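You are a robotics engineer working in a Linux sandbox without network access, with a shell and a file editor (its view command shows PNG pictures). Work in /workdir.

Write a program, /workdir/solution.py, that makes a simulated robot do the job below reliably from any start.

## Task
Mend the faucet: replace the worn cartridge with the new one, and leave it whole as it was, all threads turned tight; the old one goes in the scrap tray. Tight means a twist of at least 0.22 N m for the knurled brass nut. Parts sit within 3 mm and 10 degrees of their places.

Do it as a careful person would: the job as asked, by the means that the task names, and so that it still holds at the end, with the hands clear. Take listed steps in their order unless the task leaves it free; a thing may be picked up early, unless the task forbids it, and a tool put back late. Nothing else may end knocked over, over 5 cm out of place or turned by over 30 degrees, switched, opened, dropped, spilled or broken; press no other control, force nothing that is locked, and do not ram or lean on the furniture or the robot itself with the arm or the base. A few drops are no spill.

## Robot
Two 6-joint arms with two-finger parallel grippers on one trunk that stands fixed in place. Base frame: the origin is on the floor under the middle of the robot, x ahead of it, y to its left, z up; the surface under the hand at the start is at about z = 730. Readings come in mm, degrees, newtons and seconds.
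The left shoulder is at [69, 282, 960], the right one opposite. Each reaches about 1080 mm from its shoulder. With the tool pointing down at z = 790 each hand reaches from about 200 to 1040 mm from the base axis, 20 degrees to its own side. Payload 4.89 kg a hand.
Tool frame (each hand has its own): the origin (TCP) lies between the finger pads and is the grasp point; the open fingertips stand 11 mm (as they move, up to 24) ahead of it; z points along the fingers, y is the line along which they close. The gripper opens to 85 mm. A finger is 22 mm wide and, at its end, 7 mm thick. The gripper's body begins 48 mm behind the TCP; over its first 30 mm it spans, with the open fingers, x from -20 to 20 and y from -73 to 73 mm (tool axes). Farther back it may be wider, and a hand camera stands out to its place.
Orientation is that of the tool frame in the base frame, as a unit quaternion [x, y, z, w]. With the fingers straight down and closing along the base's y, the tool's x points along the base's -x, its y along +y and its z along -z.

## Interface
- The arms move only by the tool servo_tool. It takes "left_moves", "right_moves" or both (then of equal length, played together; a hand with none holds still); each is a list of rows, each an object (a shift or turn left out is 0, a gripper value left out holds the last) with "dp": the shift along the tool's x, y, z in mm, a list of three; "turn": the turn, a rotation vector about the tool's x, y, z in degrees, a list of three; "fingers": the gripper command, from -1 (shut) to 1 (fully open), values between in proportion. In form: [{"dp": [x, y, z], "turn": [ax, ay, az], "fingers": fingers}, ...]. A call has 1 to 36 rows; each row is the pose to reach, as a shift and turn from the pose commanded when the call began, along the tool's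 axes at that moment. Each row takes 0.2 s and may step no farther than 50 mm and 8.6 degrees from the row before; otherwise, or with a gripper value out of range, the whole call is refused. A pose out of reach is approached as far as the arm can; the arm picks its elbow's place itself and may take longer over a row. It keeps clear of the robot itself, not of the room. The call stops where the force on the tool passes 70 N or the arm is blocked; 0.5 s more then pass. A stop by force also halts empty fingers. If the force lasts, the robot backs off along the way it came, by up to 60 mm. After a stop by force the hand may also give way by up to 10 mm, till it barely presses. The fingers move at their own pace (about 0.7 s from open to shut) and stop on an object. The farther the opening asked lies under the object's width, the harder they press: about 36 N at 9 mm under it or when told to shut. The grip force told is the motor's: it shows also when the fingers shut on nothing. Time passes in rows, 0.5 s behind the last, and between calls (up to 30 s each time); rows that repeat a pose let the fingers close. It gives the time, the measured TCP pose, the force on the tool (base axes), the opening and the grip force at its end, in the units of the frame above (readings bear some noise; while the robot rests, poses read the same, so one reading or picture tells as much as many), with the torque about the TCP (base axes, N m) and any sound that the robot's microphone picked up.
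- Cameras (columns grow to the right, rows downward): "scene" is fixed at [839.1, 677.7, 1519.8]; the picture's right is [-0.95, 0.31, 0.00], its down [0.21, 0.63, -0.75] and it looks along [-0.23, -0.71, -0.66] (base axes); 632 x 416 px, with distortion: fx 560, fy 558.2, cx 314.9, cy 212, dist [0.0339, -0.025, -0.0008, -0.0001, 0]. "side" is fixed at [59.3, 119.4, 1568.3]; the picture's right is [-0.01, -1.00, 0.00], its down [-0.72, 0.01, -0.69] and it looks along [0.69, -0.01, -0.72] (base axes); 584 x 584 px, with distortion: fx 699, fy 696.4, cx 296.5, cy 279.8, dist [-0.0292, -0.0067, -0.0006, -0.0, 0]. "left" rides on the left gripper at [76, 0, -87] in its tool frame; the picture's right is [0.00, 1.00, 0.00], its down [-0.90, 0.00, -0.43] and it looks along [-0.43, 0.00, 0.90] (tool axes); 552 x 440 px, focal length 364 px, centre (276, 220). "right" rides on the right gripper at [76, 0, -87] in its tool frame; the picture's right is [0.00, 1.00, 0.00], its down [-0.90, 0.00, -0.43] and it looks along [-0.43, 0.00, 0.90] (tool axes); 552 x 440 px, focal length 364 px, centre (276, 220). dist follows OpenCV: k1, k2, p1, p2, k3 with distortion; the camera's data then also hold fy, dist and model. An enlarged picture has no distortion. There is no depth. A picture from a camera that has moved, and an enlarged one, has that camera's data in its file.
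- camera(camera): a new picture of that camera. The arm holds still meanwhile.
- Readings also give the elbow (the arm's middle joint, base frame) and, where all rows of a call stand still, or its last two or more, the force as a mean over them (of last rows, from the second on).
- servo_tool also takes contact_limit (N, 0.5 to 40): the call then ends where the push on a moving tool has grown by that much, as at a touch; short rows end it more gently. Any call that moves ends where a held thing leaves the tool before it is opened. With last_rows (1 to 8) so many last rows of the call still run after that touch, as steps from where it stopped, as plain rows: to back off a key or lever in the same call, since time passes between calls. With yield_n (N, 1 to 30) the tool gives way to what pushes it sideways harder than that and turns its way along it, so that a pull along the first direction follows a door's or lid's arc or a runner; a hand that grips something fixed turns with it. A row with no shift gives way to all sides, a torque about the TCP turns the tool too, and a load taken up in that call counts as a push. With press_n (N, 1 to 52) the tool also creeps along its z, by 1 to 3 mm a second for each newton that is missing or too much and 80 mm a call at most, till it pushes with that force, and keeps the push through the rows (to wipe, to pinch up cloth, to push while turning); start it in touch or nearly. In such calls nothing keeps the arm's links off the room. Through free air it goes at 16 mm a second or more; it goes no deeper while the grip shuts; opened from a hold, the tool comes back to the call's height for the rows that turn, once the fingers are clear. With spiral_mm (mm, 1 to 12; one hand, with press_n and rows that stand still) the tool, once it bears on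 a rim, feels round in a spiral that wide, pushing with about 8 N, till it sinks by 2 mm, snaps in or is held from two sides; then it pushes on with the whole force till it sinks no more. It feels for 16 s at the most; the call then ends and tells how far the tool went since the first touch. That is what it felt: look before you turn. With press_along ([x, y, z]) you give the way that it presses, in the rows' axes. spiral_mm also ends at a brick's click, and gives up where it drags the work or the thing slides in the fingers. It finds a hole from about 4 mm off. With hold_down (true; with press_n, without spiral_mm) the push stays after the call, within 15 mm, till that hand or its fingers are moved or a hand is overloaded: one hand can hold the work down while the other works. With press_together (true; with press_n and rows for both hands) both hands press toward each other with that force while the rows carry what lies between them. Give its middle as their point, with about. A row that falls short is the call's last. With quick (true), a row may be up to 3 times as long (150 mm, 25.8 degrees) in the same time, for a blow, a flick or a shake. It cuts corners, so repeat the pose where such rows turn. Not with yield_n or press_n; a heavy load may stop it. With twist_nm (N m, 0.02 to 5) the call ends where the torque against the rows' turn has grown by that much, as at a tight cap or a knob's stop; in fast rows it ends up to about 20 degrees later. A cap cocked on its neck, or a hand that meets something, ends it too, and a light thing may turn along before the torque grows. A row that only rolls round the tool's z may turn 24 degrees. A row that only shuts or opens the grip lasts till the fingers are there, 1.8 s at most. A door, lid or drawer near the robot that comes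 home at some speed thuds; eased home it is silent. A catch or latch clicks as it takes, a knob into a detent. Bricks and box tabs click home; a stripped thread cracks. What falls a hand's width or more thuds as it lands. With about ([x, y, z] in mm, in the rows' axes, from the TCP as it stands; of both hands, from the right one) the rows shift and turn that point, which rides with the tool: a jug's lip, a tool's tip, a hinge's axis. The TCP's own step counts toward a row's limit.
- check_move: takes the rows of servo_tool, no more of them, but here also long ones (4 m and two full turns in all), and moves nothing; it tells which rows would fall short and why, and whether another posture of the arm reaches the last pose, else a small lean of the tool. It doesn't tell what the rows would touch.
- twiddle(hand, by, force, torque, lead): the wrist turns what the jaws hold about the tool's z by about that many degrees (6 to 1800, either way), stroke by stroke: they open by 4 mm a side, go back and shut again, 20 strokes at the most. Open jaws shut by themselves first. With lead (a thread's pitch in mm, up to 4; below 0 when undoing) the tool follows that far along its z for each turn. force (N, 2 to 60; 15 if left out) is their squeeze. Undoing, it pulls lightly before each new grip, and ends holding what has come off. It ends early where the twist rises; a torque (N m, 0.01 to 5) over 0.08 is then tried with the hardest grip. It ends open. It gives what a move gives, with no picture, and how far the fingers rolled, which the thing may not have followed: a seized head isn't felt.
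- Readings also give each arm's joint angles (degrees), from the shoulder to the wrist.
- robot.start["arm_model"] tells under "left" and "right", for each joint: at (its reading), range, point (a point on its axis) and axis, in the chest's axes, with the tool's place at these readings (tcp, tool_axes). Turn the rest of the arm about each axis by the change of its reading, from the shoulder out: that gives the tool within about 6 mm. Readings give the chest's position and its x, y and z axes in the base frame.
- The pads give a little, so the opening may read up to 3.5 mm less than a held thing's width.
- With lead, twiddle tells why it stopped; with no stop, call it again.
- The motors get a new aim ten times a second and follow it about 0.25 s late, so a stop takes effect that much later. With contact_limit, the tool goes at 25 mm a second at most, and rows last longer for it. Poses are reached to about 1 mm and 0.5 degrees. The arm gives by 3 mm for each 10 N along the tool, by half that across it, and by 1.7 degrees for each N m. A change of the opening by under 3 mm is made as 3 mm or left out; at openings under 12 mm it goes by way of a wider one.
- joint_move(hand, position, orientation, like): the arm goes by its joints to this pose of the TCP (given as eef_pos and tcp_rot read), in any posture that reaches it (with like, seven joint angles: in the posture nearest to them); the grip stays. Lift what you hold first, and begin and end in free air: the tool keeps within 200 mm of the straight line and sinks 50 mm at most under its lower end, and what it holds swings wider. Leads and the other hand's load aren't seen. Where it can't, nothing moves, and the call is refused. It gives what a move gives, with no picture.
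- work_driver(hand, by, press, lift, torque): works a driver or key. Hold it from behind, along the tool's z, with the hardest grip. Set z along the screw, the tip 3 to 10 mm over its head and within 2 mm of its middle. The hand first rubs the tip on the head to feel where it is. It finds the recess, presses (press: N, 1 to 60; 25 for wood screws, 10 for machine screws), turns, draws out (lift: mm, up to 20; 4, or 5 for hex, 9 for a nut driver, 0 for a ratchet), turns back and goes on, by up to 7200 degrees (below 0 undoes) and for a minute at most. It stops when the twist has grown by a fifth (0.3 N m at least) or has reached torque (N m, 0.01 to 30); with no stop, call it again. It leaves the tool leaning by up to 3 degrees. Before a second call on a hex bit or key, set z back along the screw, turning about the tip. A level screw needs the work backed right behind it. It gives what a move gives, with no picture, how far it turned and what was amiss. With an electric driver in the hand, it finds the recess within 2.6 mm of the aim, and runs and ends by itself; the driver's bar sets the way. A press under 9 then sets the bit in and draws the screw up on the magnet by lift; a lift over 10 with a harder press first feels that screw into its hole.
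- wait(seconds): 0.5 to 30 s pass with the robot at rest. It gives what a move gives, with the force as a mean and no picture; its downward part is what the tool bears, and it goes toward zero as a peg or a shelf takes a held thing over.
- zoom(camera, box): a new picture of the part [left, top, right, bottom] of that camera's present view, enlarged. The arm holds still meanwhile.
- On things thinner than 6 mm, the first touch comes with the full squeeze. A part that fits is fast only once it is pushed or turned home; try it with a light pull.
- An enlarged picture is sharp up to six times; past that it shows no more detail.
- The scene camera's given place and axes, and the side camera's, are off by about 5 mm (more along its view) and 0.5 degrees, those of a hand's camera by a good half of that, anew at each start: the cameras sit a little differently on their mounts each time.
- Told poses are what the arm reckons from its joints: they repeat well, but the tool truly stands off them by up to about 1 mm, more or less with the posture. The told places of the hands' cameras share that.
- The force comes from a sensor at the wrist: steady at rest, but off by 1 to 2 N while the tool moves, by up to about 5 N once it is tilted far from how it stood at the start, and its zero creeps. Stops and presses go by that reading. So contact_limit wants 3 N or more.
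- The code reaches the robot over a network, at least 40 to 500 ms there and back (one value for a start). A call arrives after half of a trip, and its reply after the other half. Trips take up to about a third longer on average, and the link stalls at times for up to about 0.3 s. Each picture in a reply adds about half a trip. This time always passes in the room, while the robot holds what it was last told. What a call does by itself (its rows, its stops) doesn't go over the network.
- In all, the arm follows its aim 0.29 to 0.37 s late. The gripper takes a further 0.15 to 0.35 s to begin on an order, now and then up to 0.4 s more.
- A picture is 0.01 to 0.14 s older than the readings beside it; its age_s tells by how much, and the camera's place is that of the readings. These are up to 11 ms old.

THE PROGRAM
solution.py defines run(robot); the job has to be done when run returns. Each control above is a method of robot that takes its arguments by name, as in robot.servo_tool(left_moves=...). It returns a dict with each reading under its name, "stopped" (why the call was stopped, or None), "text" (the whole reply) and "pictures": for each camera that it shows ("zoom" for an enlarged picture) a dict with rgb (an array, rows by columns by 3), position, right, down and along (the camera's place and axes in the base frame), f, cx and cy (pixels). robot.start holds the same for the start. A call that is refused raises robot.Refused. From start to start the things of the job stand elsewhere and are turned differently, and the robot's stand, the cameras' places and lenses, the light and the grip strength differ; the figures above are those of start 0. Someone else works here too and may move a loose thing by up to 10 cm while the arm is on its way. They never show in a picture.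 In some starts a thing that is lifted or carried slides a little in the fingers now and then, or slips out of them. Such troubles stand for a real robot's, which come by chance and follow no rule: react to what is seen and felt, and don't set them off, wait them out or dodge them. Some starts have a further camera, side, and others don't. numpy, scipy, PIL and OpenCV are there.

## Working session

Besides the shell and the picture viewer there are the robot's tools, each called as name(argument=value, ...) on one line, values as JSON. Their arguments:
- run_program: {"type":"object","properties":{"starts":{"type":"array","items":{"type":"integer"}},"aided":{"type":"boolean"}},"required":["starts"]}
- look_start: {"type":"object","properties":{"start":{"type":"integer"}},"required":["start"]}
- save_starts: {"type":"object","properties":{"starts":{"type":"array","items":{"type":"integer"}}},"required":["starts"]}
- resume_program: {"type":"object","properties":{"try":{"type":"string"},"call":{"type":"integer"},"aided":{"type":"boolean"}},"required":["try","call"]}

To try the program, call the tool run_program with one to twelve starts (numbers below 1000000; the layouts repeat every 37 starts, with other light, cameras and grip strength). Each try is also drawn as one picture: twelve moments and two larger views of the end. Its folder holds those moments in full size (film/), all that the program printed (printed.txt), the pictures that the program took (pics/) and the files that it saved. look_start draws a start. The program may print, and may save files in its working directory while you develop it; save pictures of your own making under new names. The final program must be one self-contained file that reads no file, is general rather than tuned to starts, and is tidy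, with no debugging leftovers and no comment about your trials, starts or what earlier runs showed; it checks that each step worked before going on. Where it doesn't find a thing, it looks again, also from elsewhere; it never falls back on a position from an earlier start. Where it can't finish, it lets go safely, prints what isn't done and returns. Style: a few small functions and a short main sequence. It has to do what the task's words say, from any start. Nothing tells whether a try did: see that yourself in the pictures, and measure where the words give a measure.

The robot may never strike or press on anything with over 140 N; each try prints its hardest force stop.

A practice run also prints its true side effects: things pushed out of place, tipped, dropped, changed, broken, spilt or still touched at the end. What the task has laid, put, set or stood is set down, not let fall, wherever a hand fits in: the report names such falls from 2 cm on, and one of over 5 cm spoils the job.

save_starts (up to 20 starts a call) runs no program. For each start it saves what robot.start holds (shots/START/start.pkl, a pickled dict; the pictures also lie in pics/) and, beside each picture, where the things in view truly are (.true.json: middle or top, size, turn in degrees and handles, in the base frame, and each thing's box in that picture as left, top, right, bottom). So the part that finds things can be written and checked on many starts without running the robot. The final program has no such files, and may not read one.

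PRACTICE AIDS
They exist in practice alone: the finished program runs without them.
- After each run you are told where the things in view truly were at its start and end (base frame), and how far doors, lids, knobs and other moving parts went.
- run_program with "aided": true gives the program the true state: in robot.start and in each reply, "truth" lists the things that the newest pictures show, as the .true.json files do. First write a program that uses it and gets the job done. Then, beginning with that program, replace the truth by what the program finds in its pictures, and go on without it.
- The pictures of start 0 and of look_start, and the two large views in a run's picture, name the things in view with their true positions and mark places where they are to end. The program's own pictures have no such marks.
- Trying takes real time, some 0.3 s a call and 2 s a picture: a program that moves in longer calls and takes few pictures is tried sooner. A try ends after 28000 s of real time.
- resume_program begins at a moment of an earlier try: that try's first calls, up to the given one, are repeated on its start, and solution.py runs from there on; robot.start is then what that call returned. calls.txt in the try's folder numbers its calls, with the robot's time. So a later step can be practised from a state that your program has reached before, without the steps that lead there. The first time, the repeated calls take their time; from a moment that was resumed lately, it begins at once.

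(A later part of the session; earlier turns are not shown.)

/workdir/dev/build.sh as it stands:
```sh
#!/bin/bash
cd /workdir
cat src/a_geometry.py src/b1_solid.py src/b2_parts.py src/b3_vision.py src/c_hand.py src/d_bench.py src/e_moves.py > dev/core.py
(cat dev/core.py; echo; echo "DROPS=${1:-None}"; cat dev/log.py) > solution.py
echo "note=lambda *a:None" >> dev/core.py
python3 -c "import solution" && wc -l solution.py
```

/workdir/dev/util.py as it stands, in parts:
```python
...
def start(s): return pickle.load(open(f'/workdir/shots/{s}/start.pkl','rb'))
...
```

run_program(starts=[375,371,376,377,378,379,380,381,382,383,384,385])

```text
start 375: the program ran to its end; ended at 982 s after 378 calls; force stops 0; side effects: none; picture: runs/029_start375/film.png
truly, at the start (base frame, mm): new cartridge middle [903.0, -85.0, 765.0], turned -168.0 degrees; knurled brass nut middle [760.0, -10.0, 831.0], turned -180.0 degrees; faucet handle middle [760.0, -48.0, 874.0], turned -180.0 degrees; scrap tray top [897.0, 40.0, 734.0], turned -6.0 degrees; faucet leaflet middle [755.0, -334.0, 987.0], turned 179.0 degrees; battery charger middle [680.0, -580.0, 826.0], turned 90.0 degrees
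truly, at the end (base frame, mm): new cartridge middle [760.0, -9.0, 841.0], turned -180.0 degrees; knurled brass nut middle [760.0, -10.0, 831.0], turned -17.0 degrees; faucet handle middle [760.0, -48.0, 874.0], turned -180.0 degrees; worn cartridge middle [897.0, 40.0, 769.0], turned 180.0 degrees; scrap tray top [897.0, 40.0, 734.0], turned -6.0 degrees; faucet leaflet middle [755.0, -334.0, 987.0], turned 179.0 degrees
truly, parts that move: spare battery catch slides from 0 (shut) to 4 (open) mm: -0 at the start, -0 to -0 on the way, -0 at the end
A mishap: a move was stopped: stopped in row 16 (right hand): the held thing left the tool; the commanded pose is now the measured one.
A mishap: a move was stopped: stopped in row 22 (right hand): the held thing left the tool; the commanded pose is now the measured one.
A mishap: the handle is not where it was.
A mishap: a move was stopped: stopped in row 16 (right hand): the held thing left the tool; the commanded pose is now the measured one.
The faucet is mended.

start 371: the program ran to its end; ended at 489 s after 218 calls; force stops 0; side effects: none; picture: runs/029_start371/film.png
truly, at the start (base frame, mm): new cartridge middle [799.0, -25.0, 765.0], turned -172.0 degrees; knurled brass nut middle [710.0, 40.0, 831.0], turned -180.0 degrees; faucet handle middle [710.0, 2.0, 874.0], turned -180.0 degrees; scrap tray top [556.0, -13.0, 734.0], turned 164.0 degrees; faucet leaflet middle [710.0, -284.0, 987.0], turned -180.0 degrees; scrap tray middle [556.0, -13.0, 745.0], turned 164.0 degrees; battery charger middle [630.0, -530.0, 826.0], turned 90.0 degrees; spare battery catch middle [790.0, -480.0, 830.0], slid to -0.0 (shut 0.0, open 4.0)
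truly, at the end (base frame, mm): new cartridge middle [710.0, 42.0, 841.0], turned 179.0 degrees; knurled brass nut middle [710.0, 40.0, 831.0], turned -36.0 degrees; faucet handle middle [710.0, 2.0, 874.0], turned 180.0 degrees; worn cartridge middle [555.0, -14.0, 769.0], turned -180.0 degrees; scrap tray top [556.0, -13.0, 734.0], turned 164.0 degrees; faucet leaflet middle [710.0, -284.0, 987.0], turned -180.0 degrees; battery charger middle [630.0, -530.0, 826.0], turned 90.0 degrees
truly, parts that move: spare battery catch slides from 0 (shut) to 4 (open) mm: -0 at the start, -0 to -0 on the way, -0 at the end
The faucet is mended.

start 376: the program ran to its end; ended at 508 s after 216 calls; force stops 0; side effects: none; picture: runs/029_start376/film.png
truly, at the start (base frame, mm): new cartridge middle [422.0, 659.0, 765.0], turned -92.0 degrees; knurled brass nut middle [510.0, 510.0, 831.0], turned -90.0 degrees; faucet handle middle [548.0, 510.0, 874.0], turned -90.0 degrees; scrap tray top [579.0, 358.0, 734.0], turned -90.0 degrees; faucet leaflet middle [834.0, 510.0, 987.0], turned -90.0 degrees; scrap tray middle [579.0, 358.0, 745.0], turned -90.0 degrees; blue breaker middle [490.0, 815.0, 764.0], turned -90.0 degrees; blue breaker middle [380.0, 815.0, 764.0], turned -88.0 degrees; red breaker middle [600.0, 815.0, 764.0], turned -92.0 degrees
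truly, at the end (base frame, mm): new cartridge middle [508.0, 509.0, 841.0], turned -90.0 degrees; knurled brass nut middle [510.0, 510.0, 831.0], turned 63.0 degrees; faucet handle middle [548.0, 510.0, 874.0], turned -90.0 degrees; worn cartridge middle [579.0, 358.0, 769.0], turned -90.0 degrees; scrap tray top [579.0, 358.0, 734.0], turned -90.0 degrees
The faucet is mended.

start 377: the program ran to its end; ended at 661 s after 274 calls; force stops 0; side effects: none; picture: runs/029_start377/film.png
truly, at the start (base frame, mm): new cartridge middle [980.0, 103.0, 765.0], turned -121.0 degrees; knurled brass nut middle [792.0, 0.0, 831.0], turned -135.0 degrees; faucet handle middle [819.0, -27.0, 874.0], turned -135.0 degrees; scrap tray top [731.0, -167.0, 734.0], turned -123.0 degrees; blue breaker middle [916.0, 308.0, 764.0], turned -133.0 degrees; scrap tray middle [731.0, -167.0, 745.0], turned -123.0 degrees; white breaker middle [956.0, 348.0, 764.0], turned -136.0 degrees; blue breaker middle [993.0, 230.0, 764.0], turned -135.0 degrees; red breaker middle [997.0, 389.0, 764.0], turned -137.0 degrees; red breaker middle [1034.0, 270.0, 764.0], turned -135.0 degrees
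truly, at the end (base frame, mm): new cartridge middle [791.0, 2.0, 841.0], turned -135.0 degrees; knurled brass nut middle [792.0, 0.0, 831.0], turned 14.0 degrees; faucet handle middle [819.0, -27.0, 874.0], turned -135.0 degrees; worn cartridge middle [730.0, -167.0, 769.0], turned 0.0 degrees; scrap tray top [731.0, -167.0, 734.0], turned -123.0 degrees
A mishap: a move was stopped: stopped in row 10 (left hand): the held thing left the tool; the commanded pose is now the measured one.
The faucet is mended.

start 378: the program ran to its end; ended at 482 s after 231 calls; force stops 0; side effects: none; picture: runs/029_start378/film.png
truly, at the start (base frame, mm): new cartridge middle [679.0, 259.0, 765.0], turned 179.0 degrees; knurled brass nut middle [615.0, 35.0, 831.0], turned -135.0 degrees; faucet handle middle [642.0, 8.0, 874.0], turned -135.0 degrees; scrap tray top [474.0, -20.0, 734.0], turned -116.0 degrees; blue breaker middle [739.0, 343.0, 764.0], turned -133.0 degrees; faucet leaflet middle [857.0, -184.0, 987.0], turned -135.0 degrees; white breaker middle [779.0, 383.0, 764.0], turned -136.0 degrees; blue breaker middle [817.0, 265.0, 764.0], turned -135.0 degrees; red breaker middle [820.0, 424.0, 764.0], turned -137.0 degrees; red breaker middle [857.0, 305.0, 764.0], turned -135.0 degrees; scrap tray middle [474.0, -20.0, 745.0], turned -116.0 degrees
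truly, at the end (base frame, mm): new cartridge middle [614.0, 36.0, 841.0], turned -135.0 degrees; knurled brass nut middle [615.0, 35.0, 831.0], turned 12.0 degrees; faucet handle middle [642.0, 8.0, 874.0], turned -135.0 degrees; worn cartridge middle [474.0, -21.0, 769.0], turned -120.0 degrees; scrap tray top [474.0, -20.0, 734.0], turned -116.0 degrees
The faucet is mended.

start 379: the program ran to its end; ended at 544 s after 260 calls; force stops 0; side effects: none; picture: runs/029_start379/film.png
truly, at the start (base frame, mm): new cartridge middle [907.0, 117.0, 765.0], turned -132.0 degrees; knurled brass nut middle [757.0, -35.0, 831.0], turned -135.0 degrees; faucet handle middle [783.0, -62.0, 874.0], turned -135.0 degrees; scrap tray top [689.0, -210.0, 734.0], turned -135.0 degrees; scrap tray middle [689.0, -210.0, 745.0], turned -135.0 degrees; blue breaker middle [880.0, 272.0, 764.0], turned -133.0 degrees; faucet leaflet middle [1007.0, -244.0, 987.0], turned -135.0 degrees; white breaker middle [921.0, 313.0, 764.0], turned -136.0 degrees
truly, at the end (base frame, mm): new cartridge middle [755.0, -34.0, 841.0], turned -135.0 degrees; knurled brass nut middle [757.0, -35.0, 831.0], turned 15.0 degrees; faucet handle middle [784.0, -62.0, 874.0], turned -134.0 degrees; worn cartridge middle [689.0, -210.0, 769.0], turned 120.0 degrees; scrap tray top [689.0, -210.0, 734.0], turned -135.0 degrees
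The faucet is mended.

start 380: the program ran to its end; ended at 539 s after 213 calls; force stops 0; side effects: none; picture: runs/029_start380/film.png
truly, at the start (base frame, mm): new cartridge middle [725.0, 68.0, 765.0], turned 164.0 degrees; knurled brass nut middle [721.0, -71.0, 831.0], turned -135.0 degrees; faucet handle middle [748.0, -98.0, 874.0], turned -135.0 degrees; scrap tray top [582.0, -69.0, 734.0], turned -101.0 degrees; faucet leaflet middle [950.0, -300.0, 987.0], turned -135.0 degrees; scrap tray middle [582.0, -69.0, 745.0], turned -101.0 degrees; blue breaker middle [845.0, 237.0, 764.0], turned -133.0 degrees
truly, at the end (base frame, mm): new cartridge middle [720.0, -70.0, 841.0], turned -135.0 degrees; knurled brass nut middle [721.0, -71.0, 831.0], turned 2.0 degrees; faucet handle middle [748.0, -98.0, 874.0], turned -135.0 degrees; worn cartridge middle [582.0, -69.0, 769.0], turned -150.0 degrees; scrap tray top [582.0, -69.0, 734.0], turned -101.0 degrees
The faucet is mended.

start 381: the program ran to its end; ended at 496 s after 236 calls; force stops 1, the hardest at 70 N; side effects: none; picture: runs/029_start381/film.png
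truly, at the start (base frame, mm): new cartridge middle [783.0, 78.0, 765.0], turned -22.0 degrees; knurled brass nut middle [686.0, 35.0, 831.0], turned -135.0 degrees; faucet handle middle [713.0, 8.0, 874.0], turned -135.0 degrees; scrap tray top [534.0, -70.0, 734.0], turned -134.0 degrees; blue breaker middle [810.0, 343.0, 764.0], turned -133.0 degrees; white breaker middle [850.0, 383.0, 764.0], turned -136.0 degrees; scrap tray middle [534.0, -70.0, 745.0], turned -134.0 degrees; blue breaker middle [887.0, 265.0, 764.0], turned -135.0 degrees; red breaker middle [891.0, 424.0, 764.0], turned -137.0 degrees; faucet leaflet middle [915.0, -193.0, 987.0], turned -135.0 degrees; red breaker middle [928.0, 305.0, 764.0], turned -135.0 degrees; white breaker middle [969.0, 346.0, 764.0], turned -133.0 degrees
truly, at the end (base frame, mm): new cartridge middle [685.0, 36.0, 841.0], turned -135.0 degrees; knurled brass nut middle [686.0, 35.0, 831.0], turned 11.0 degrees; faucet handle middle [713.0, 9.0, 874.0], turned -135.0 degrees; worn cartridge middle [533.0, -70.0, 769.0], turned -120.0 degrees; scrap tray top [534.0, -70.0, 734.0], turned -134.0 degrees
The faucet is mended.

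start 382: the program ran to its end; ended at 517 s after 212 calls; force stops 0; side effects: none; picture: runs/029_start382/film.png
truly, at the start (base frame, mm): new cartridge middle [711.0, -398.0, 765.0], turned -116.0 degrees; knurled brass nut middle [610.0, -510.0, 831.0], turned -180.0 degrees; faucet handle middle [610.0, -548.0, 874.0], turned -180.0 degrees; scrap tray top [464.0, -461.0, 734.0], turned 147.0 degrees; faucet leaflet middle [604.0, -833.0, 987.0], turned -180.0 degrees; scrap tray middle [464.0, -461.0, 745.0], turned 147.0 degrees
truly, at the end (base frame, mm): new cartridge middle [611.0, -508.0, 841.0], turned -180.0 degrees; knurled brass nut middle [610.0, -510.0, 831.0], turned -41.0 degrees; faucet handle middle [610.0, -548.0, 874.0], turned -180.0 degrees; worn cartridge middle [463.0, -462.0, 769.0], turned 180.0 degrees; scrap tray top [464.0, -461.0, 734.0], turned 147.0 degrees
The faucet is mended.

start 383: the program ran to its end; ended at 530 s after 227 calls; force stops 0; side effects: none; picture: runs/029_start383/film.png
truly, at the start (base frame, mm): new cartridge middle [821.0, 79.0, 765.0], turned -145.0 degrees; knurled brass nut middle [792.0, 0.0, 831.0], turned -135.0 degrees; faucet handle middle [819.0, -27.0, 874.0], turned -135.0 degrees; scrap tray top [747.0, -123.0, 734.0], turned -130.0 degrees; scrap tray middle [747.0, -123.0, 745.0], turned -130.0 degrees
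truly, at the end (base frame, mm): new cartridge middle [791.0, 1.0, 841.0], turned -135.0 degrees; knurled brass nut middle [792.0, 0.0, 831.0], turned 10.0 degrees; faucet handle middle [819.0, -27.0, 874.0], turned -135.0 degrees; worn cartridge middle [747.0, -123.0, 769.0], turned 90.0 degrees; scrap tray top [747.0, -123.0, 734.0], turned -130.0 degrees
The faucet is mended.

start 384: the program ran to its end; ended at 539 s after 248 calls; force stops 0; side effects: none; picture: runs/029_start384/film.png
truly, at the start (base frame, mm): new cartridge middle [835.0, 60.0, 765.0], turned 42.0 degrees; knurled brass nut middle [660.0, 90.0, 831.0], turned -180.0 degrees; faucet handle middle [660.0, 52.0, 874.0], turned -180.0 degrees; scrap tray top [527.0, 6.0, 734.0], turned 168.0 degrees; faucet leaflet middle [660.0, -234.0, 987.0], turned -180.0 degrees; scrap tray middle [527.0, 6.0, 745.0], turned 168.0 degrees; spare battery catch middle [740.0, -430.0, 830.0], slid to -0.0 (shut 0.0, open 4.0); battery charger middle [580.0, -480.0, 826.0], turned 90.0 degrees; blue breaker middle [965.0, 220.0, 764.0], turned -178.0 degrees; spare battery middle [740.0, -480.0, 825.0], turned 90.0 degrees; white breaker middle [1022.0, 220.0, 764.0], turned 179.0 degrees
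truly, at the end (base frame, mm): new cartridge middle [661.0, 92.0, 841.0], turned 179.0 degrees; knurled brass nut middle [660.0, 90.0, 831.0], turned -7.0 degrees; faucet handle middle [660.0, 52.0, 874.0], turned 180.0 degrees; worn cartridge middle [526.0, 8.0, 769.0], turned -179.0 degrees; scrap tray top [527.0, 6.0, 734.0], turned 168.0 degrees; faucet leaflet middle [660.0, -234.0, 987.0], turned -180.0 degrees; battery charger middle [580.0, -480.0, 826.0], turned 90.0 degrees
truly, parts that move: spare battery catch slides from 0 (shut) to 4 (open) mm: -0 at the start, -0 to -0 on the way, -0 at the end
A mishap: the handle is not where it was.
The faucet is mended.

start 385: the program ran to its end; ended at 502 s after 212 calls; force stops 0; side effects: none; picture: runs/029_start385/film.png
truly, at the start (base frame, mm): new cartridge middle [855.0, 144.0, 765.0], turned 171.0 degrees; knurled brass nut middle [721.0, 71.0, 831.0], turned -135.0 degrees; faucet handle middle [748.0, 44.0, 874.0], turned -135.0 degrees; scrap tray top [574.0, -2.0, 734.0], turned -123.0 degrees; faucet leaflet middle [950.0, -158.0, 987.0], turned -135.0 degrees; scrap tray middle [574.0, -2.0, 745.0], turned -123.0 degrees
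truly, at the end (base frame, mm): new cartridge middle [720.0, 71.0, 841.0], turned -135.0 degrees; knurled brass nut middle [721.0, 71.0, 831.0], turned 28.0 degrees; faucet handle middle [748.0, 44.0, 874.0], turned -135.0 degrees; worn cartridge middle [573.0, -1.0, 769.0], turned -150.0 degrees; scrap tray top [574.0, -2.0, 734.0], turned -123.0 degrees
The faucet is mended.
```

View /workdir/runs/029_start375/film.png

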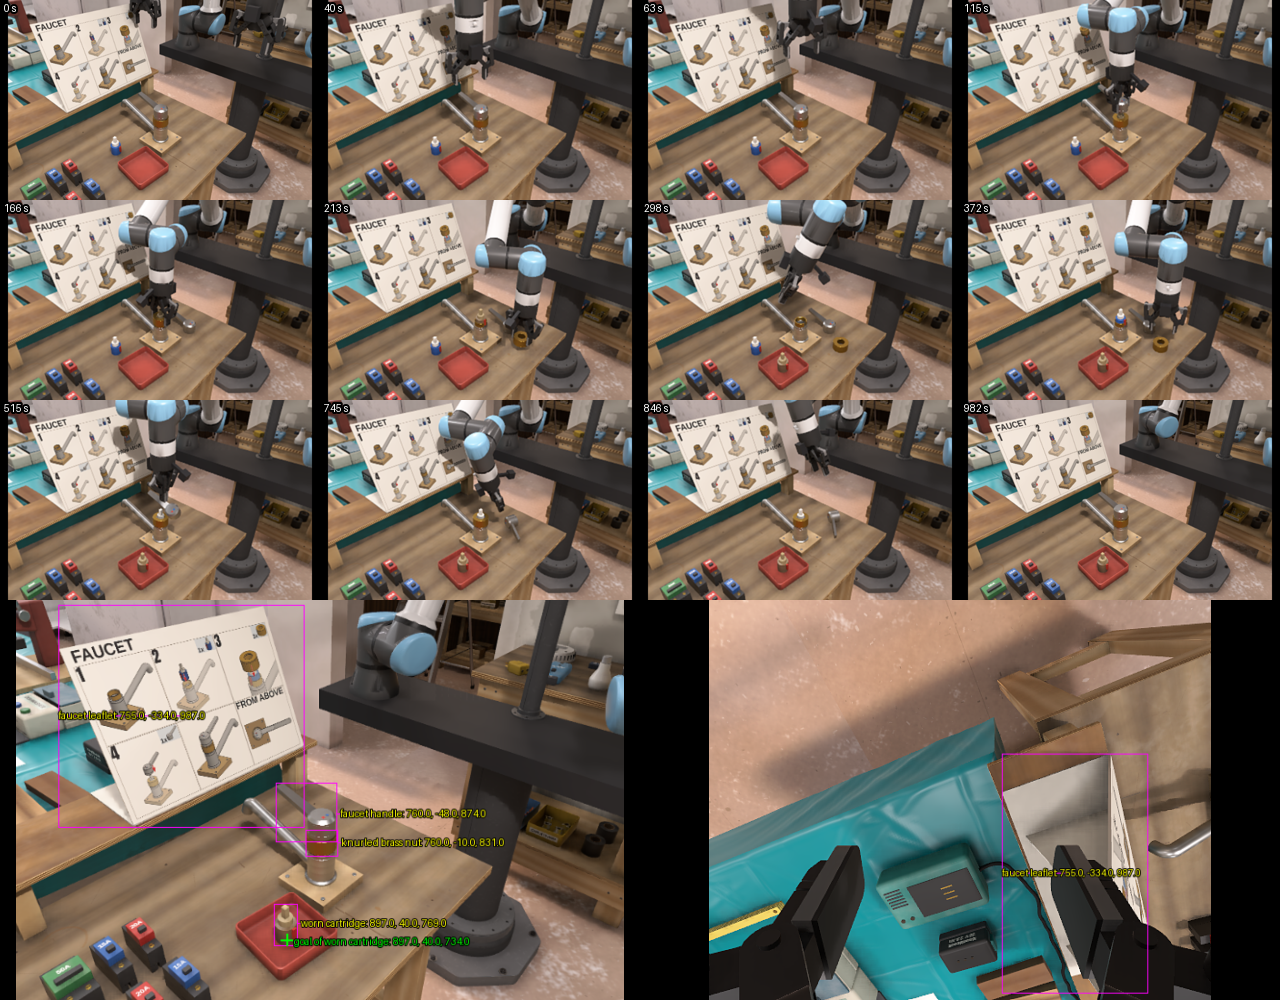

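run_program(starts=[386,387,388,389,392,396,397,398,399,400,401,402])

```text
start 386: the program ran to its end; ended at 686 s after 298 calls; force stops 0; side effects: none; picture: runs/030_start386/film.png
truly, at the start (base frame, mm): new cartridge middle [738.0, 39.0, 765.0], turned 31.0 degrees; knurled brass nut middle [686.0, -35.0, 831.0], turned -135.0 degrees; faucet handle middle [713.0, -62.0, 874.0], turned -135.0 degrees; scrap tray top [576.0, -131.0, 734.0], turned -170.0 degrees; faucet leaflet middle [902.0, -274.0, 987.0], turned -135.0 degrees; battery charger middle [1032.0, -495.0, 826.0], turned 135.0 degrees; scrap tray middle [576.0, -131.0, 745.0], turned -170.0 degrees
truly, at the end (base frame, mm): new cartridge middle [685.0, -34.0, 841.0], turned -135.0 degrees; knurled brass nut middle [686.0, -35.0, 831.0], turned 23.0 degrees; faucet handle middle [713.0, -62.0, 874.0], turned -135.0 degrees; worn cartridge middle [577.0, -132.0, 769.0], turned -120.0 degrees; scrap tray top [576.0, -131.0, 734.0], turned -170.0 degrees
A mishap: a move was stopped: stopped in row 12 (right hand): the held thing left the tool; the commanded pose is now the measured one.
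A mishap: the handle is not where it was.
The faucet is mended.

start 387: the program ran to its end; ended at 561 s after 236 calls; force stops 0; side effects: none; picture: runs/030_start387/film.png
truly, at the start (base frame, mm): new cartridge middle [695.0, 14.0, 765.0], turned -145.0 degrees; knurled brass nut middle [544.0, 35.0, 831.0], turned -135.0 degrees; faucet handle middle [571.0, 8.0, 874.0], turned -135.0 degrees; scrap tray top [415.0, -31.0, 734.0], turned -160.0 degrees; faucet leaflet middle [773.0, -193.0, 987.0], turned -135.0 degrees; scrap tray middle [415.0, -31.0, 745.0], turned -160.0 degrees; blue breaker middle [668.0, 343.0, 764.0], turned -133.0 degrees; blue breaker middle [746.0, 265.0, 764.0], turned -135.0 degrees; white breaker middle [709.0, 383.0, 764.0], turned -136.0 degrees; red breaker middle [786.0, 305.0, 764.0], turned -135.0 degrees; red breaker middle [750.0, 424.0, 764.0], turned -137.0 degrees; red breaker middle [824.0, 187.0, 764.0], turned -137.0 degrees; white breaker middle [827.0, 346.0, 764.0], turned -133.0 degrees; blue breaker middle [859.0, 223.0, 764.0], turned -134.0 degrees
truly, at the end (base frame, mm): new cartridge middle [543.0, 37.0, 841.0], turned -135.0 degrees; knurled brass nut middle [544.0, 35.0, 831.0], turned 16.0 degrees; faucet handle middle [571.0, 8.0, 874.0], turned -135.0 degrees; worn cartridge middle [414.0, -30.0, 769.0], turned -150.0 degrees; scrap tray top [415.0, -31.0, 734.0], turned -160.0 degrees
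truly, parts that move: spare battery catch slides from 0 (shut) to 4 (open) mm: -0 at the start, -0 to -0 on the way, -0 at the end
A mishap: the handle is not where it was.
The faucet is mended.

start 388: the program ran to its end; ended at 508 s after 238 calls; force stops 0; side effects: none; picture: runs/030_start388/film.png
truly, at the start (base frame, mm): new cartridge middle [953.0, 16.0, 765.0], turned 83.0 degrees; knurled brass nut middle [792.0, 0.0, 831.0], turned -135.0 degrees; faucet handle middle [819.0, -27.0, 874.0], turned -135.0 degrees; scrap tray top [708.0, -150.0, 734.0], turned -146.0 degrees; scrap tray middle [708.0, -150.0, 745.0], turned -146.0 degrees
truly, at the end (base frame, mm): new cartridge middle [791.0, 1.0, 841.0], turned -135.0 degrees; knurled brass nut middle [792.0, 0.0, 831.0], turned 18.0 degrees; faucet handle middle [819.0, -27.0, 874.0], turned -135.0 degrees; worn cartridge middle [708.0, -150.0, 769.0], turned -120.0 degrees; scrap tray top [708.0, -150.0, 734.0], turned -146.0 degrees
The faucet is mended.

start 389: the program ran to its end; ended at 556 s after 263 calls; force stops 0; side effects: none; picture: runs/030_start389/film.png
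truly, at the start (base frame, mm): new cartridge middle [926.0, -152.0, 765.0], turned 145.0 degrees; knurled brass nut middle [757.0, -106.0, 831.0], turned -135.0 degrees; faucet handle middle [783.0, -133.0, 874.0], turned -135.0 degrees; scrap tray top [678.0, -228.0, 734.0], turned -141.0 degrees; scrap tray middle [678.0, -228.0, 745.0], turned -141.0 degrees; blue breaker middle [880.0, 202.0, 764.0], turned -133.0 degrees; faucet leaflet middle [969.0, -351.0, 987.0], turned -136.0 degrees; white breaker middle [921.0, 242.0, 764.0], turned -136.0 degrees; blue breaker middle [958.0, 124.0, 764.0], turned -135.0 degrees
truly, at the end (base frame, mm): new cartridge middle [756.0, -105.0, 841.0], turned -135.0 degrees; knurled brass nut middle [757.0, -106.0, 831.0], turned 41.0 degrees; faucet handle middle [783.0, -133.0, 874.0], turned -135.0 degrees; worn cartridge middle [678.0, -228.0, 769.0], turned -150.0 degrees; scrap tray top [678.0, -228.0, 734.0], turned -141.0 degrees
A mishap: the nut is not where it was.
The faucet is mended.

start 392: the program ran to its end; ended at 546 s after 224 calls; force stops 0; side effects: none; picture: runs/030_start392/film.png
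truly, at the start (base frame, mm): new cartridge middle [840.0, 64.0, 765.0], turned -61.0 degrees; knurled brass nut middle [757.0, 35.0, 831.0], turned -135.0 degrees; faucet handle middle [783.0, 8.0, 874.0], turned -135.0 degrees; scrap tray top [600.0, -9.0, 734.0], turned -156.0 degrees; blue breaker middle [880.0, 343.0, 764.0], turned -133.0 degrees; white breaker middle [921.0, 383.0, 764.0], turned -136.0 degrees; scrap tray middle [600.0, -9.0, 745.0], turned -156.0 degrees; red breaker middle [962.0, 424.0, 764.0], turned -137.0 degrees; blue breaker middle [958.0, 265.0, 764.0], turned -135.0 degrees; faucet leaflet middle [985.0, -193.0, 987.0], turned -135.0 degrees; red breaker middle [998.0, 305.0, 764.0], turned -135.0 degrees; white breaker middle [1039.0, 346.0, 764.0], turned -133.0 degrees
truly, at the end (base frame, mm): new cartridge middle [755.0, 36.0, 841.0], turned -135.0 degrees; knurled brass nut middle [757.0, 35.0, 831.0], turned 14.0 degrees; faucet handle middle [783.0, 8.0, 874.0], turned -135.0 degrees; worn cartridge middle [598.0, -10.0, 769.0], turned -120.0 degrees; scrap tray top [600.0, -9.0, 734.0], turned -156.0 degrees
The faucet is mended.

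start 396: the program ran to its end; ended at 512 s after 238 calls; force stops 0; side effects: none; picture: runs/030_start396/film.png
truly, at the start (base frame, mm): new cartridge middle [820.0, 41.0, 765.0], turned -91.0 degrees; knurled brass nut middle [615.0, 35.0, 831.0], turned -135.0 degrees; faucet handle middle [642.0, 8.0, 874.0], turned -135.0 degrees; scrap tray top [455.0, -47.0, 734.0], turned -131.0 degrees; faucet leaflet middle [851.0, -186.0, 987.0], turned -134.0 degrees; scrap tray middle [455.0, -47.0, 745.0], turned -131.0 degrees
truly, at the end (base frame, mm): new cartridge middle [613.0, 37.0, 841.0], turned -135.0 degrees; knurled brass nut middle [615.0, 35.0, 831.0], turned 13.0 degrees; faucet handle middle [642.0, 8.0, 874.0], turned -135.0 degrees; worn cartridge middle [455.0, -47.0, 769.0], turned -120.0 degrees; scrap tray top [455.0, -47.0, 734.0], turned -131.0 degrees
truly, parts that move: spare battery catch slides from 0 (shut) to 4 (open) mm: -0 at the start, -0 to -0 on the way, -0 at the end
A mishap: the handle is not where it was.
The faucet is mended.

start 397: the program ran to its end; ended at 492 s after 225 calls; force stops 0; side effects: none; picture: runs/030_start397/film.png
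truly, at the start (base frame, mm): new cartridge middle [845.0, 165.0, 765.0], turned 93.0 degrees; knurled brass nut middle [660.0, 90.0, 831.0], turned -180.0 degrees; faucet handle middle [660.0, 52.0, 874.0], turned -180.0 degrees; scrap tray top [487.0, 141.0, 734.0], turned 178.0 degrees; faucet leaflet middle [660.0, -233.0, 987.0], turned -180.0 degrees; scrap tray middle [487.0, 141.0, 745.0], turned 178.0 degrees
truly, at the end (base frame, mm): new cartridge middle [660.0, 92.0, 841.0], turned 179.0 degrees; knurled brass nut middle [660.0, 90.0, 831.0], turned -9.0 degrees; faucet handle middle [660.0, 52.0, 874.0], turned -180.0 degrees; worn cartridge middle [484.0, 139.0, 769.0], turned -179.0 degrees; scrap tray top [487.0, 141.0, 734.0], turned 178.0 degrees; faucet leaflet middle [660.0, -233.0, 987.0], turned -180.0 degrees; battery charger middle [580.0, -480.0, 826.0], turned 90.0 degrees
The faucet is mended.

start 398: the program ran to its end; ended at 680 s after 278 calls; force stops 0; side effects: none; picture: runs/030_start398/film.png
truly, at the start (base frame, mm): new cartridge middle [834.0, 210.0, 765.0], turned 78.0 degrees; knurled brass nut middle [686.0, 35.0, 831.0], turned -135.0 degrees; faucet handle middle [713.0, 8.0, 874.0], turned -135.0 degrees; scrap tray top [650.0, -141.0, 734.0], turned -116.0 degrees; scrap tray middle [650.0, -141.0, 745.0], turned -116.0 degrees; faucet leaflet middle [915.0, -193.0, 987.0], turned -135.0 degrees; blue breaker middle [810.0, 343.0, 764.0], turned -133.0 degrees
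truly, at the end (base frame, mm): new cartridge middle [685.0, 36.0, 841.0], turned -135.0 degrees; knurled brass nut middle [686.0, 35.0, 831.0], turned 12.0 degrees; faucet handle middle [713.0, 9.0, 874.0], turned -135.0 degrees; worn cartridge middle [649.0, -141.0, 769.0], turned -150.0 degrees; scrap tray top [650.0, -141.0, 734.0], turned -116.0 degrees
A mishap: a move was stopped: stopped in row 19 (left hand): the held thing left the tool; the commanded pose is now the measured one.
A mishap: a move was stopped: stopped in row 10 (left hand): the held thing left the tool; the commanded pose is now the measured one.
The faucet is mended.

start 399: the program ran to its end; ended at 679 s after 275 calls; force stops 0; side effects: none; picture: runs/030_start399/film.png
truly, at the start (base frame, mm): new cartridge middle [730.0, 148.0, 765.0], turned 30.0 degrees; knurled brass nut middle [651.0, 71.0, 831.0], turned -135.0 degrees; faucet handle middle [677.0, 44.0, 874.0], turned -135.0 degrees; scrap tray top [529.0, -54.0, 734.0], turned -137.0 degrees; faucet leaflet middle [879.0, -158.0, 987.0], turned -135.0 degrees; scrap tray middle [529.0, -54.0, 745.0], turned -137.0 degrees
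truly, at the end (base frame, mm): new cartridge middle [649.0, 72.0, 841.0], turned -135.0 degrees; knurled brass nut middle [651.0, 71.0, 831.0], turned 39.0 degrees; faucet handle middle [677.0, 44.0, 874.0], turned -135.0 degrees; worn cartridge middle [528.0, -54.0, 769.0], turned -150.0 degrees; scrap tray top [529.0, -54.0, 734.0], turned -137.0 degrees
A mishap: the nut is not in the fingers.
A mishap: a move was stopped: stopped in row 2 (left hand): the held thing left the tool; the commanded pose is now the measured one.
The faucet is mended.

start 400: the program ran to its end; ended at 540 s after 227 calls; force stops 0; side effects: none; picture: runs/030_start400/film.png
truly, at the start (base frame, mm): new cartridge middle [799.0, 229.0, 765.0], turned 75.0 degrees; knurled brass nut middle [686.0, 106.0, 831.0], turned -135.0 degrees; faucet handle middle [713.0, 79.0, 874.0], turned -135.0 degrees; scrap tray top [536.0, 42.0, 734.0], turned -151.0 degrees; scrap tray middle [536.0, 42.0, 745.0], turned -151.0 degrees; faucet leaflet middle [900.0, -140.0, 987.0], turned -135.0 degrees
truly, at the end (base frame, mm): new cartridge middle [685.0, 107.0, 841.0], turned -135.0 degrees; knurled brass nut middle [686.0, 106.0, 831.0], turned 36.0 degrees; faucet handle middle [713.0, 79.0, 874.0], turned -135.0 degrees; worn cartridge middle [536.0, 42.0, 769.0], turned -120.0 degrees; scrap tray top [536.0, 42.0, 734.0], turned -151.0 degrees
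The faucet is mended.

start 401: the program ran to its end; ended at 464 s after 226 calls; force stops 0; side effects: none; picture: runs/030_start401/film.png
truly, at the start (base frame, mm): new cartridge middle [718.0, 129.0, 765.0], turned 171.0 degrees; knurled brass nut middle [544.0, 35.0, 831.0], turned -135.0 degrees; faucet handle middle [571.0, 8.0, 874.0], turned -135.0 degrees; scrap tray top [496.0, -124.0, 734.0], turned -127.0 degrees; faucet leaflet middle [773.0, -193.0, 987.0], turned -135.0 degrees; scrap tray middle [496.0, -124.0, 745.0], turned -127.0 degrees; blue breaker middle [668.0, 343.0, 764.0], turned -133.0 degrees; blue breaker middle [746.0, 265.0, 764.0], turned -135.0 degrees; white breaker middle [709.0, 383.0, 764.0], turned -136.0 degrees
truly, at the end (base frame, mm): new cartridge middle [543.0, 37.0, 841.0], turned -135.0 degrees; knurled brass nut middle [544.0, 35.0, 831.0], turned 12.0 degrees; faucet handle middle [571.0, 8.0, 874.0], turned -135.0 degrees; worn cartridge middle [497.0, -125.0, 769.0], turned -150.0 degrees; scrap tray top [496.0, -124.0, 734.0], turned -127.0 degrees
The faucet is mended.

start 402: the program ran to its end; ended at 464 s after 223 calls; force stops 1, the hardest at 70 N; side effects: none; picture: runs/030_start402/film.png
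truly, at the start (base frame, mm): new cartridge middle [685.0, -69.0, 765.0], turned -79.0 degrees; knurled brass nut middle [610.0, -60.0, 831.0], turned -180.0 degrees; faucet handle middle [610.0, -98.0, 874.0], turned -180.0 degrees; scrap tray top [473.0, -14.0, 734.0], turned -157.0 degrees; faucet leaflet middle [610.0, -384.0, 987.0], turned -180.0 degrees; spare battery catch middle [690.0, -580.0, 830.0], slid to -0.0 (shut 0.0, open 4.0); spare battery middle [690.0, -630.0, 825.0], turned 90.0 degrees; scrap tray middle [473.0, -14.0, 745.0], turned -157.0 degrees
truly, at the end (base frame, mm): new cartridge middle [611.0, -58.0, 841.0], turned 180.0 degrees; knurled brass nut middle [610.0, -60.0, 831.0], turned -20.0 degrees; faucet handle middle [610.0, -98.0, 874.0], turned 180.0 degrees; worn cartridge middle [474.0, -14.0, 769.0], turned -180.0 degrees; scrap tray top [473.0, -14.0, 734.0], turned -157.0 degrees; faucet leaflet middle [610.0, -384.0, 987.0], turned -180.0 degrees; battery charger middle [530.0, -630.0, 826.0], turned 90.0 degrees
truly, parts that move: spare battery catch slides from 0 (shut) to 4 (open) mm: -0 at the start, -0 to -0 on the way, -0 at the end
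The faucet is mended.
```

run_program(starts=[40511,77302,123457,208816,314159,456123,502981,618034,707107,845220,918273,990017])

```text
start 40511: the program ran to its end; ended at 484 s after 225 calls; force stops 0; side effects: none; picture: runs/031_start40511/film.png
truly, at the start (base frame, mm): new cartridge middle [799.0, 74.0, 765.0], turned -28.0 degrees; knurled brass nut middle [686.0, 35.0, 831.0], turned -135.0 degrees; faucet handle middle [713.0, 8.0, 874.0], turned -135.0 degrees; scrap tray top [682.0, -117.0, 734.0], turned -126.0 degrees; faucet leaflet middle [935.0, -175.0, 987.0], turned -135.0 degrees; scrap tray middle [682.0, -117.0, 745.0], turned -126.0 degrees; blue breaker middle [810.0, 343.0, 764.0], turned -133.0 degrees
truly, at the end (base frame, mm): new cartridge middle [685.0, 37.0, 841.0], turned -135.0 degrees; knurled brass nut middle [686.0, 35.0, 831.0], turned 10.0 degrees; faucet handle middle [713.0, 9.0, 874.0], turned -135.0 degrees; worn cartridge middle [682.0, -117.0, 769.0], turned -150.0 degrees; scrap tray top [682.0, -117.0, 734.0], turned -126.0 degrees
The faucet is mended.

start 77302: the program ran to its end; ended at 592 s after 278 calls; force stops 0; side effects: none; picture: runs/031_start77302/film.png
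truly, at the start (base frame, mm): new cartridge middle [907.0, 117.0, 765.0], turned -132.0 degrees; knurled brass nut middle [757.0, -35.0, 831.0], turned -135.0 degrees; faucet handle middle [783.0, -62.0, 874.0], turned -135.0 degrees; scrap tray top [689.0, -210.0, 734.0], turned -135.0 degrees; blue breaker middle [880.0, 272.0, 764.0], turned -133.0 degrees; white breaker middle [921.0, 313.0, 764.0], turned -136.0 degrees; faucet leaflet middle [1007.0, -244.0, 987.0], turned -135.0 degrees; scrap tray middle [689.0, -210.0, 745.0], turned -135.0 degrees; blue breaker middle [958.0, 194.0, 764.0], turned -135.0 degrees; red breaker middle [962.0, 354.0, 764.0], turned -137.0 degrees
truly, at the end (base frame, mm): new cartridge middle [755.0, -34.0, 841.0], turned -135.0 degrees; knurled brass nut middle [757.0, -35.0, 831.0], turned 15.0 degrees; faucet handle middle [783.0, -62.0, 874.0], turned -135.0 degrees; worn cartridge middle [691.0, -212.0, 769.0], turned -30.0 degrees; scrap tray top [689.0, -210.0, 734.0], turned -135.0 degrees
A mishap: the new cartridge is not where it was.
The faucet is mended.

start 123457: the program ran to its end; ended at 578 s after 266 calls; force stops 0; side effects: none; picture: runs/031_start123457/film.png
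truly, at the start (base frame, mm): new cartridge middle [766.0, 145.0, 765.0], turned 125.0 degrees; knurled brass nut middle [660.0, -10.0, 831.0], turned -180.0 degrees; faucet handle middle [660.0, -48.0, 874.0], turned -180.0 degrees; scrap tray top [822.0, -35.0, 734.0], turned 86.0 degrees; faucet leaflet middle [660.0, -334.0, 987.0], turned -180.0 degrees; battery charger middle [580.0, -580.0, 826.0], turned 90.0 degrees; spare battery middle [740.0, -580.0, 825.0], turned 90.0 degrees
truly, at the end (base frame, mm): new cartridge middle [661.0, -8.0, 841.0], turned -180.0 degrees; knurled brass nut middle [660.0, -10.0, 831.0], turned -36.0 degrees; faucet handle middle [660.0, -48.0, 874.0], turned 180.0 degrees; worn cartridge middle [820.0, -35.0, 769.0], turned 120.0 degrees; scrap tray top [822.0, -35.0, 734.0], turned 86.0 degrees; faucet leaflet middle [660.0, -334.0, 987.0], turned -180.0 degrees; battery charger middle [580.0, -580.0, 826.0], turned 90.0 degrees
A mishap: the nut is not in the fingers.
The faucet is mended.

start 208816: the program ran to its end; ended at 525 s after 259 calls; force stops 0; side effects: none; picture: runs/031_start208816/film.png
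truly, at the start (base frame, mm): new cartridge middle [766.0, 145.0, 765.0], turned 125.0 degrees; knurled brass nut middle [660.0, -10.0, 831.0], turned -180.0 degrees; faucet handle middle [660.0, -48.0, 874.0], turned -180.0 degrees; scrap tray top [822.0, -35.0, 734.0], turned 86.0 degrees; faucet leaflet middle [660.0, -334.0, 987.0], turned -180.0 degrees; battery charger middle [580.0, -580.0, 826.0], turned 90.0 degrees; scrap tray middle [822.0, -35.0, 745.0], turned 86.0 degrees; spare battery middle [740.0, -580.0, 825.0], turned 90.0 degrees
truly, at the end (base frame, mm): new cartridge middle [660.0, -9.0, 841.0], turned 180.0 degrees; knurled brass nut middle [660.0, -10.0, 831.0], turned -33.0 degrees; faucet handle middle [660.0, -48.0, 874.0], turned -180.0 degrees; worn cartridge middle [820.0, -33.0, 769.0], turned 120.0 degrees; scrap tray top [822.0, -35.0, 734.0], turned 86.0 degrees; faucet leaflet middle [660.0, -334.0, 987.0], turned -180.0 degrees; battery charger middle [580.0, -580.0, 826.0], turned 90.0 degrees
A mishap: a move was stopped: stopped in row 12 (left hand): the held thing left the tool; the commanded pose is now the measured one.
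The faucet is mended.

start 314159: the program ran to its end; ended at 458 s after 218 calls; force stops 0; side effects: none; picture: runs/031_start314159/film.png
truly, at the start (base frame, mm): new cartridge middle [730.0, 148.0, 765.0], turned 30.0 degrees; knurled brass nut middle [651.0, 71.0, 831.0], turned -135.0 degrees; faucet handle middle [677.0, 44.0, 874.0], turned -135.0 degrees; scrap tray top [529.0, -54.0, 734.0], turned -137.0 degrees; scrap tray middle [529.0, -54.0, 745.0], turned -137.0 degrees; faucet leaflet middle [879.0, -158.0, 987.0], turned -135.0 degrees; blue breaker middle [774.0, 378.0, 764.0], turned -133.0 degrees; blue breaker middle [852.0, 301.0, 764.0], turned -135.0 degrees; white breaker middle [815.0, 419.0, 764.0], turned -136.0 degrees; red breaker middle [892.0, 341.0, 764.0], turned -135.0 degrees; red breaker middle [856.0, 460.0, 764.0], turned -137.0 degrees; red breaker middle [930.0, 223.0, 764.0], turned -137.0 degrees
truly, at the end (base frame, mm): new cartridge middle [650.0, 72.0, 841.0], turned -135.0 degrees; knurled brass nut middle [651.0, 71.0, 831.0], turned 34.0 degrees; faucet handle middle [678.0, 44.0, 874.0], turned -135.0 degrees; worn cartridge middle [529.0, -53.0, 769.0], turned -120.0 degrees; scrap tray top [529.0, -54.0, 734.0], turned -137.0 degrees
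The faucet is mended.

start 456123: the program ran to its end; ended at 567 s after 248 calls; force stops 0; side effects: none; picture: runs/031_start456123/film.png
truly, at the start (base frame, mm): new cartridge middle [623.0, 215.0, 765.0], turned 116.0 degrees; knurled brass nut middle [651.0, 71.0, 831.0], turned -135.0 degrees; faucet handle middle [677.0, 44.0, 874.0], turned -135.0 degrees; scrap tray top [604.0, -106.0, 734.0], turned -154.0 degrees; scrap tray middle [604.0, -106.0, 745.0], turned -154.0 degrees; faucet leaflet middle [879.0, -158.0, 987.0], turned -135.0 degrees; blue breaker middle [774.0, 378.0, 764.0], turned -133.0 degrees; white breaker middle [815.0, 419.0, 764.0], turned -136.0 degrees; red breaker middle [856.0, 460.0, 764.0], turned -137.0 degrees; blue breaker middle [852.0, 301.0, 764.0], turned -135.0 degrees; red breaker middle [892.0, 341.0, 764.0], turned -135.0 degrees; white breaker middle [933.0, 382.0, 764.0], turned -133.0 degrees
truly, at the end (base frame, mm): new cartridge middle [650.0, 71.0, 841.0], turned -135.0 degrees; knurled brass nut middle [651.0, 71.0, 831.0], turned 6.0 degrees; faucet handle middle [677.0, 44.0, 874.0], turned -135.0 degrees; worn cartridge middle [605.0, -106.0, 769.0], turned -150.0 degrees; scrap tray top [604.0, -106.0, 734.0], turned -154.0 degrees
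A mishap: the nut is not where it was.
The faucet is mended.

start 502981: the program ran to its end; ended at 462 s after 225 calls; force stops 0; side effects: none; picture: runs/031_start502981/film.png
truly, at the start (base frame, mm): new cartridge middle [800.0, 106.0, 765.0], turned -148.0 degrees; knurled brass nut middle [615.0, 35.0, 831.0], turned -135.0 degrees; faucet handle middle [642.0, 8.0, 874.0], turned -135.0 degrees; scrap tray top [575.0, -126.0, 734.0], turned -104.0 degrees; faucet leaflet middle [850.0, -191.0, 987.0], turned -135.0 degrees; scrap tray middle [575.0, -126.0, 745.0], turned -104.0 degrees; blue breaker middle [739.0, 343.0, 764.0], turned -133.0 degrees; battery charger middle [962.0, -424.0, 826.0], turned 135.0 degrees; white breaker middle [779.0, 383.0, 764.0], turned -136.0 degrees; blue breaker middle [817.0, 265.0, 764.0], turned -135.0 degrees
truly, at the end (base frame, mm): new cartridge middle [614.0, 37.0, 841.0], turned -135.0 degrees; knurled brass nut middle [615.0, 35.0, 831.0], turned 13.0 degrees; faucet handle middle [642.0, 8.0, 874.0], turned -135.0 degrees; worn cartridge middle [575.0, -126.0, 769.0], turned -150.0 degrees; scrap tray top [575.0, -126.0, 734.0], turned -104.0 degrees
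The faucet is mended.

start 618034: the program ran to its end; ended at 526 s after 236 calls; force stops 1, the hardest at 70 N; side effects: none; picture: runs/031_start618034/film.png
truly, at the start (base frame, mm): new cartridge middle [895.0, -69.0, 765.0], turned -173.0 degrees; knurled brass nut middle [757.0, -35.0, 831.0], turned -135.0 degrees; faucet handle middle [783.0, -62.0, 874.0], turned -135.0 degrees; scrap tray top [739.0, -201.0, 734.0], turned -104.0 degrees; scrap tray middle [739.0, -201.0, 745.0], turned -104.0 degrees; faucet leaflet middle [985.0, -264.0, 987.0], turned -135.0 degrees
truly, at the end (base frame, mm): new cartridge middle [756.0, -34.0, 841.0], turned -135.0 degrees; knurled brass nut middle [757.0, -35.0, 831.0], turned 26.0 degrees; faucet handle middle [784.0, -62.0, 874.0], turned -134.0 degrees; worn cartridge middle [740.0, -201.0, 769.0], turned -120.0 degrees; scrap tray top [739.0, -201.0, 734.0], turned -104.0 degrees
The faucet is mended.

start 707107: the program ran to its end; ended at 598 s after 247 calls; force stops 0; side effects: none; picture: runs/031_start707107/film.png
truly, at the start (base frame, mm): new cartridge middle [605.0, 197.0, 765.0], turned -121.0 degrees; knurled brass nut middle [686.0, 106.0, 831.0], turned -135.0 degrees; faucet handle middle [713.0, 79.0, 874.0], turned -135.0 degrees; scrap tray top [540.0, 12.0, 734.0], turned -135.0 degrees; scrap tray middle [540.0, 12.0, 745.0], turned -135.0 degrees; blue breaker middle [810.0, 414.0, 764.0], turned -133.0 degrees; faucet leaflet middle [915.0, -123.0, 987.0], turned -135.0 degrees; white breaker middle [850.0, 454.0, 764.0], turned -136.0 degrees; red breaker middle [891.0, 495.0, 764.0], turned -137.0 degrees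; blue breaker middle [887.0, 336.0, 764.0], turned -135.0 degrees; red breaker middle [928.0, 376.0, 764.0], turned -135.0 degrees
truly, at the end (base frame, mm): new cartridge middle [685.0, 107.0, 841.0], turned -135.0 degrees; knurled brass nut middle [686.0, 106.0, 831.0], turned 33.0 degrees; faucet handle middle [713.0, 79.0, 874.0], turned -135.0 degrees; worn cartridge middle [540.0, 10.0, 769.0], turned -120.0 degrees; scrap tray top [540.0, 12.0, 734.0], turned -135.0 degrees
A mishap: the nut is not where it was.
The faucet is mended.

start 845220: the program ran to its end; ended at 619 s after 263 calls; force stops 0; side effects: none; picture: runs/031_start845220/film.png
truly, at the start (base frame, mm): new cartridge middle [730.0, 148.0, 765.0], turned 30.0 degrees; knurled brass nut middle [651.0, 71.0, 831.0], turned -135.0 degrees; faucet handle middle [677.0, 44.0, 874.0], turned -135.0 degrees; scrap tray top [529.0, -54.0, 734.0], turned -137.0 degrees; faucet leaflet middle [879.0, -158.0, 987.0], turned -135.0 degrees; blue breaker middle [774.0, 378.0, 764.0], turned -133.0 degrees; white breaker middle [815.0, 419.0, 764.0], turned -136.0 degrees; red breaker middle [856.0, 460.0, 764.0], turned -137.0 degrees; blue breaker middle [852.0, 301.0, 764.0], turned -135.0 degrees; red breaker middle [892.0, 341.0, 764.0], turned -135.0 degrees; white breaker middle [933.0, 382.0, 764.0], turned -133.0 degrees; scrap tray middle [529.0, -54.0, 745.0], turned -137.0 degrees
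truly, at the end (base frame, mm): new cartridge middle [650.0, 72.0, 841.0], turned -135.0 degrees; knurled brass nut middle [651.0, 71.0, 831.0], turned 9.0 degrees; faucet handle middle [678.0, 44.0, 874.0], turned -135.0 degrees; worn cartridge middle [528.0, -53.0, 769.0], turned -150.0 degrees; scrap tray top [529.0, -54.0, 734.0], turned -137.0 degrees
A mishap: the nut is not where it was.
A mishap: a move was stopped: stopped in row 11 (left hand): the held thing left the tool; the commanded pose is now the measured one.
The faucet is mended.

start 918273: the program ran to its end; ended at 582 s after 261 calls; force stops 0; side effects: none; picture: runs/031_start918273/film.png
truly, at the start (base frame, mm): new cartridge middle [980.0, 103.0, 765.0], turned -121.0 degrees; knurled brass nut middle [792.0, 0.0, 831.0], turned -135.0 degrees; faucet handle middle [819.0, -27.0, 874.0], turned -135.0 degrees; scrap tray top [731.0, -167.0, 734.0], turned -123.0 degrees; scrap tray middle [731.0, -167.0, 745.0], turned -123.0 degrees; faucet leaflet middle [1021.0, -229.0, 987.0], turned -135.0 degrees
truly, at the end (base frame, mm): new cartridge middle [791.0, 2.0, 841.0], turned -135.0 degrees; knurled brass nut middle [792.0, 0.0, 831.0], turned 14.0 degrees; faucet handle middle [819.0, -27.0, 874.0], turned -135.0 degrees; worn cartridge middle [732.0, -169.0, 769.0], turned 120.0 degrees; scrap tray top [731.0, -167.0, 734.0], turned -123.0 degrees
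The faucet is mended.

start 990017: the program ran to its end; ended at 534 s after 235 calls; force stops 0; side effects: none; picture: runs/031_start990017/film.png
truly, at the start (base frame, mm): new cartridge middle [679.0, 259.0, 765.0], turned 179.0 degrees; knurled brass nut middle [615.0, 35.0, 831.0], turned -135.0 degrees; faucet handle middle [642.0, 8.0, 874.0], turned -135.0 degrees; scrap tray top [474.0, -20.0, 734.0], turned -116.0 degrees; faucet leaflet middle [857.0, -184.0, 987.0], turned -135.0 degrees; scrap tray middle [474.0, -20.0, 745.0], turned -116.0 degrees
truly, at the end (base frame, mm): new cartridge middle [615.0, 37.0, 841.0], turned -135.0 degrees; knurled brass nut middle [615.0, 35.0, 831.0], turned 12.0 degrees; faucet handle middle [642.0, 8.0, 874.0], turned -135.0 degrees; worn cartridge middle [474.0, -20.0, 769.0], turned -150.0 degrees; scrap tray top [474.0, -20.0, 734.0], turned -116.0 degrees
The faucet is mended.
```

```bash
cd /workdir; cmp solution.py old/solution_v6_final.py && echo same; dev/build.sh; cat >> solution.py <<'E'
_run2=run
def run(robot):
    robot.start['pictures'].pop('side',None)
    assert 'side' not in robot.start['pictures']
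    _run2(robot)
E
python3 -c "import solution"
```

```text
same
1421 solution.py
```

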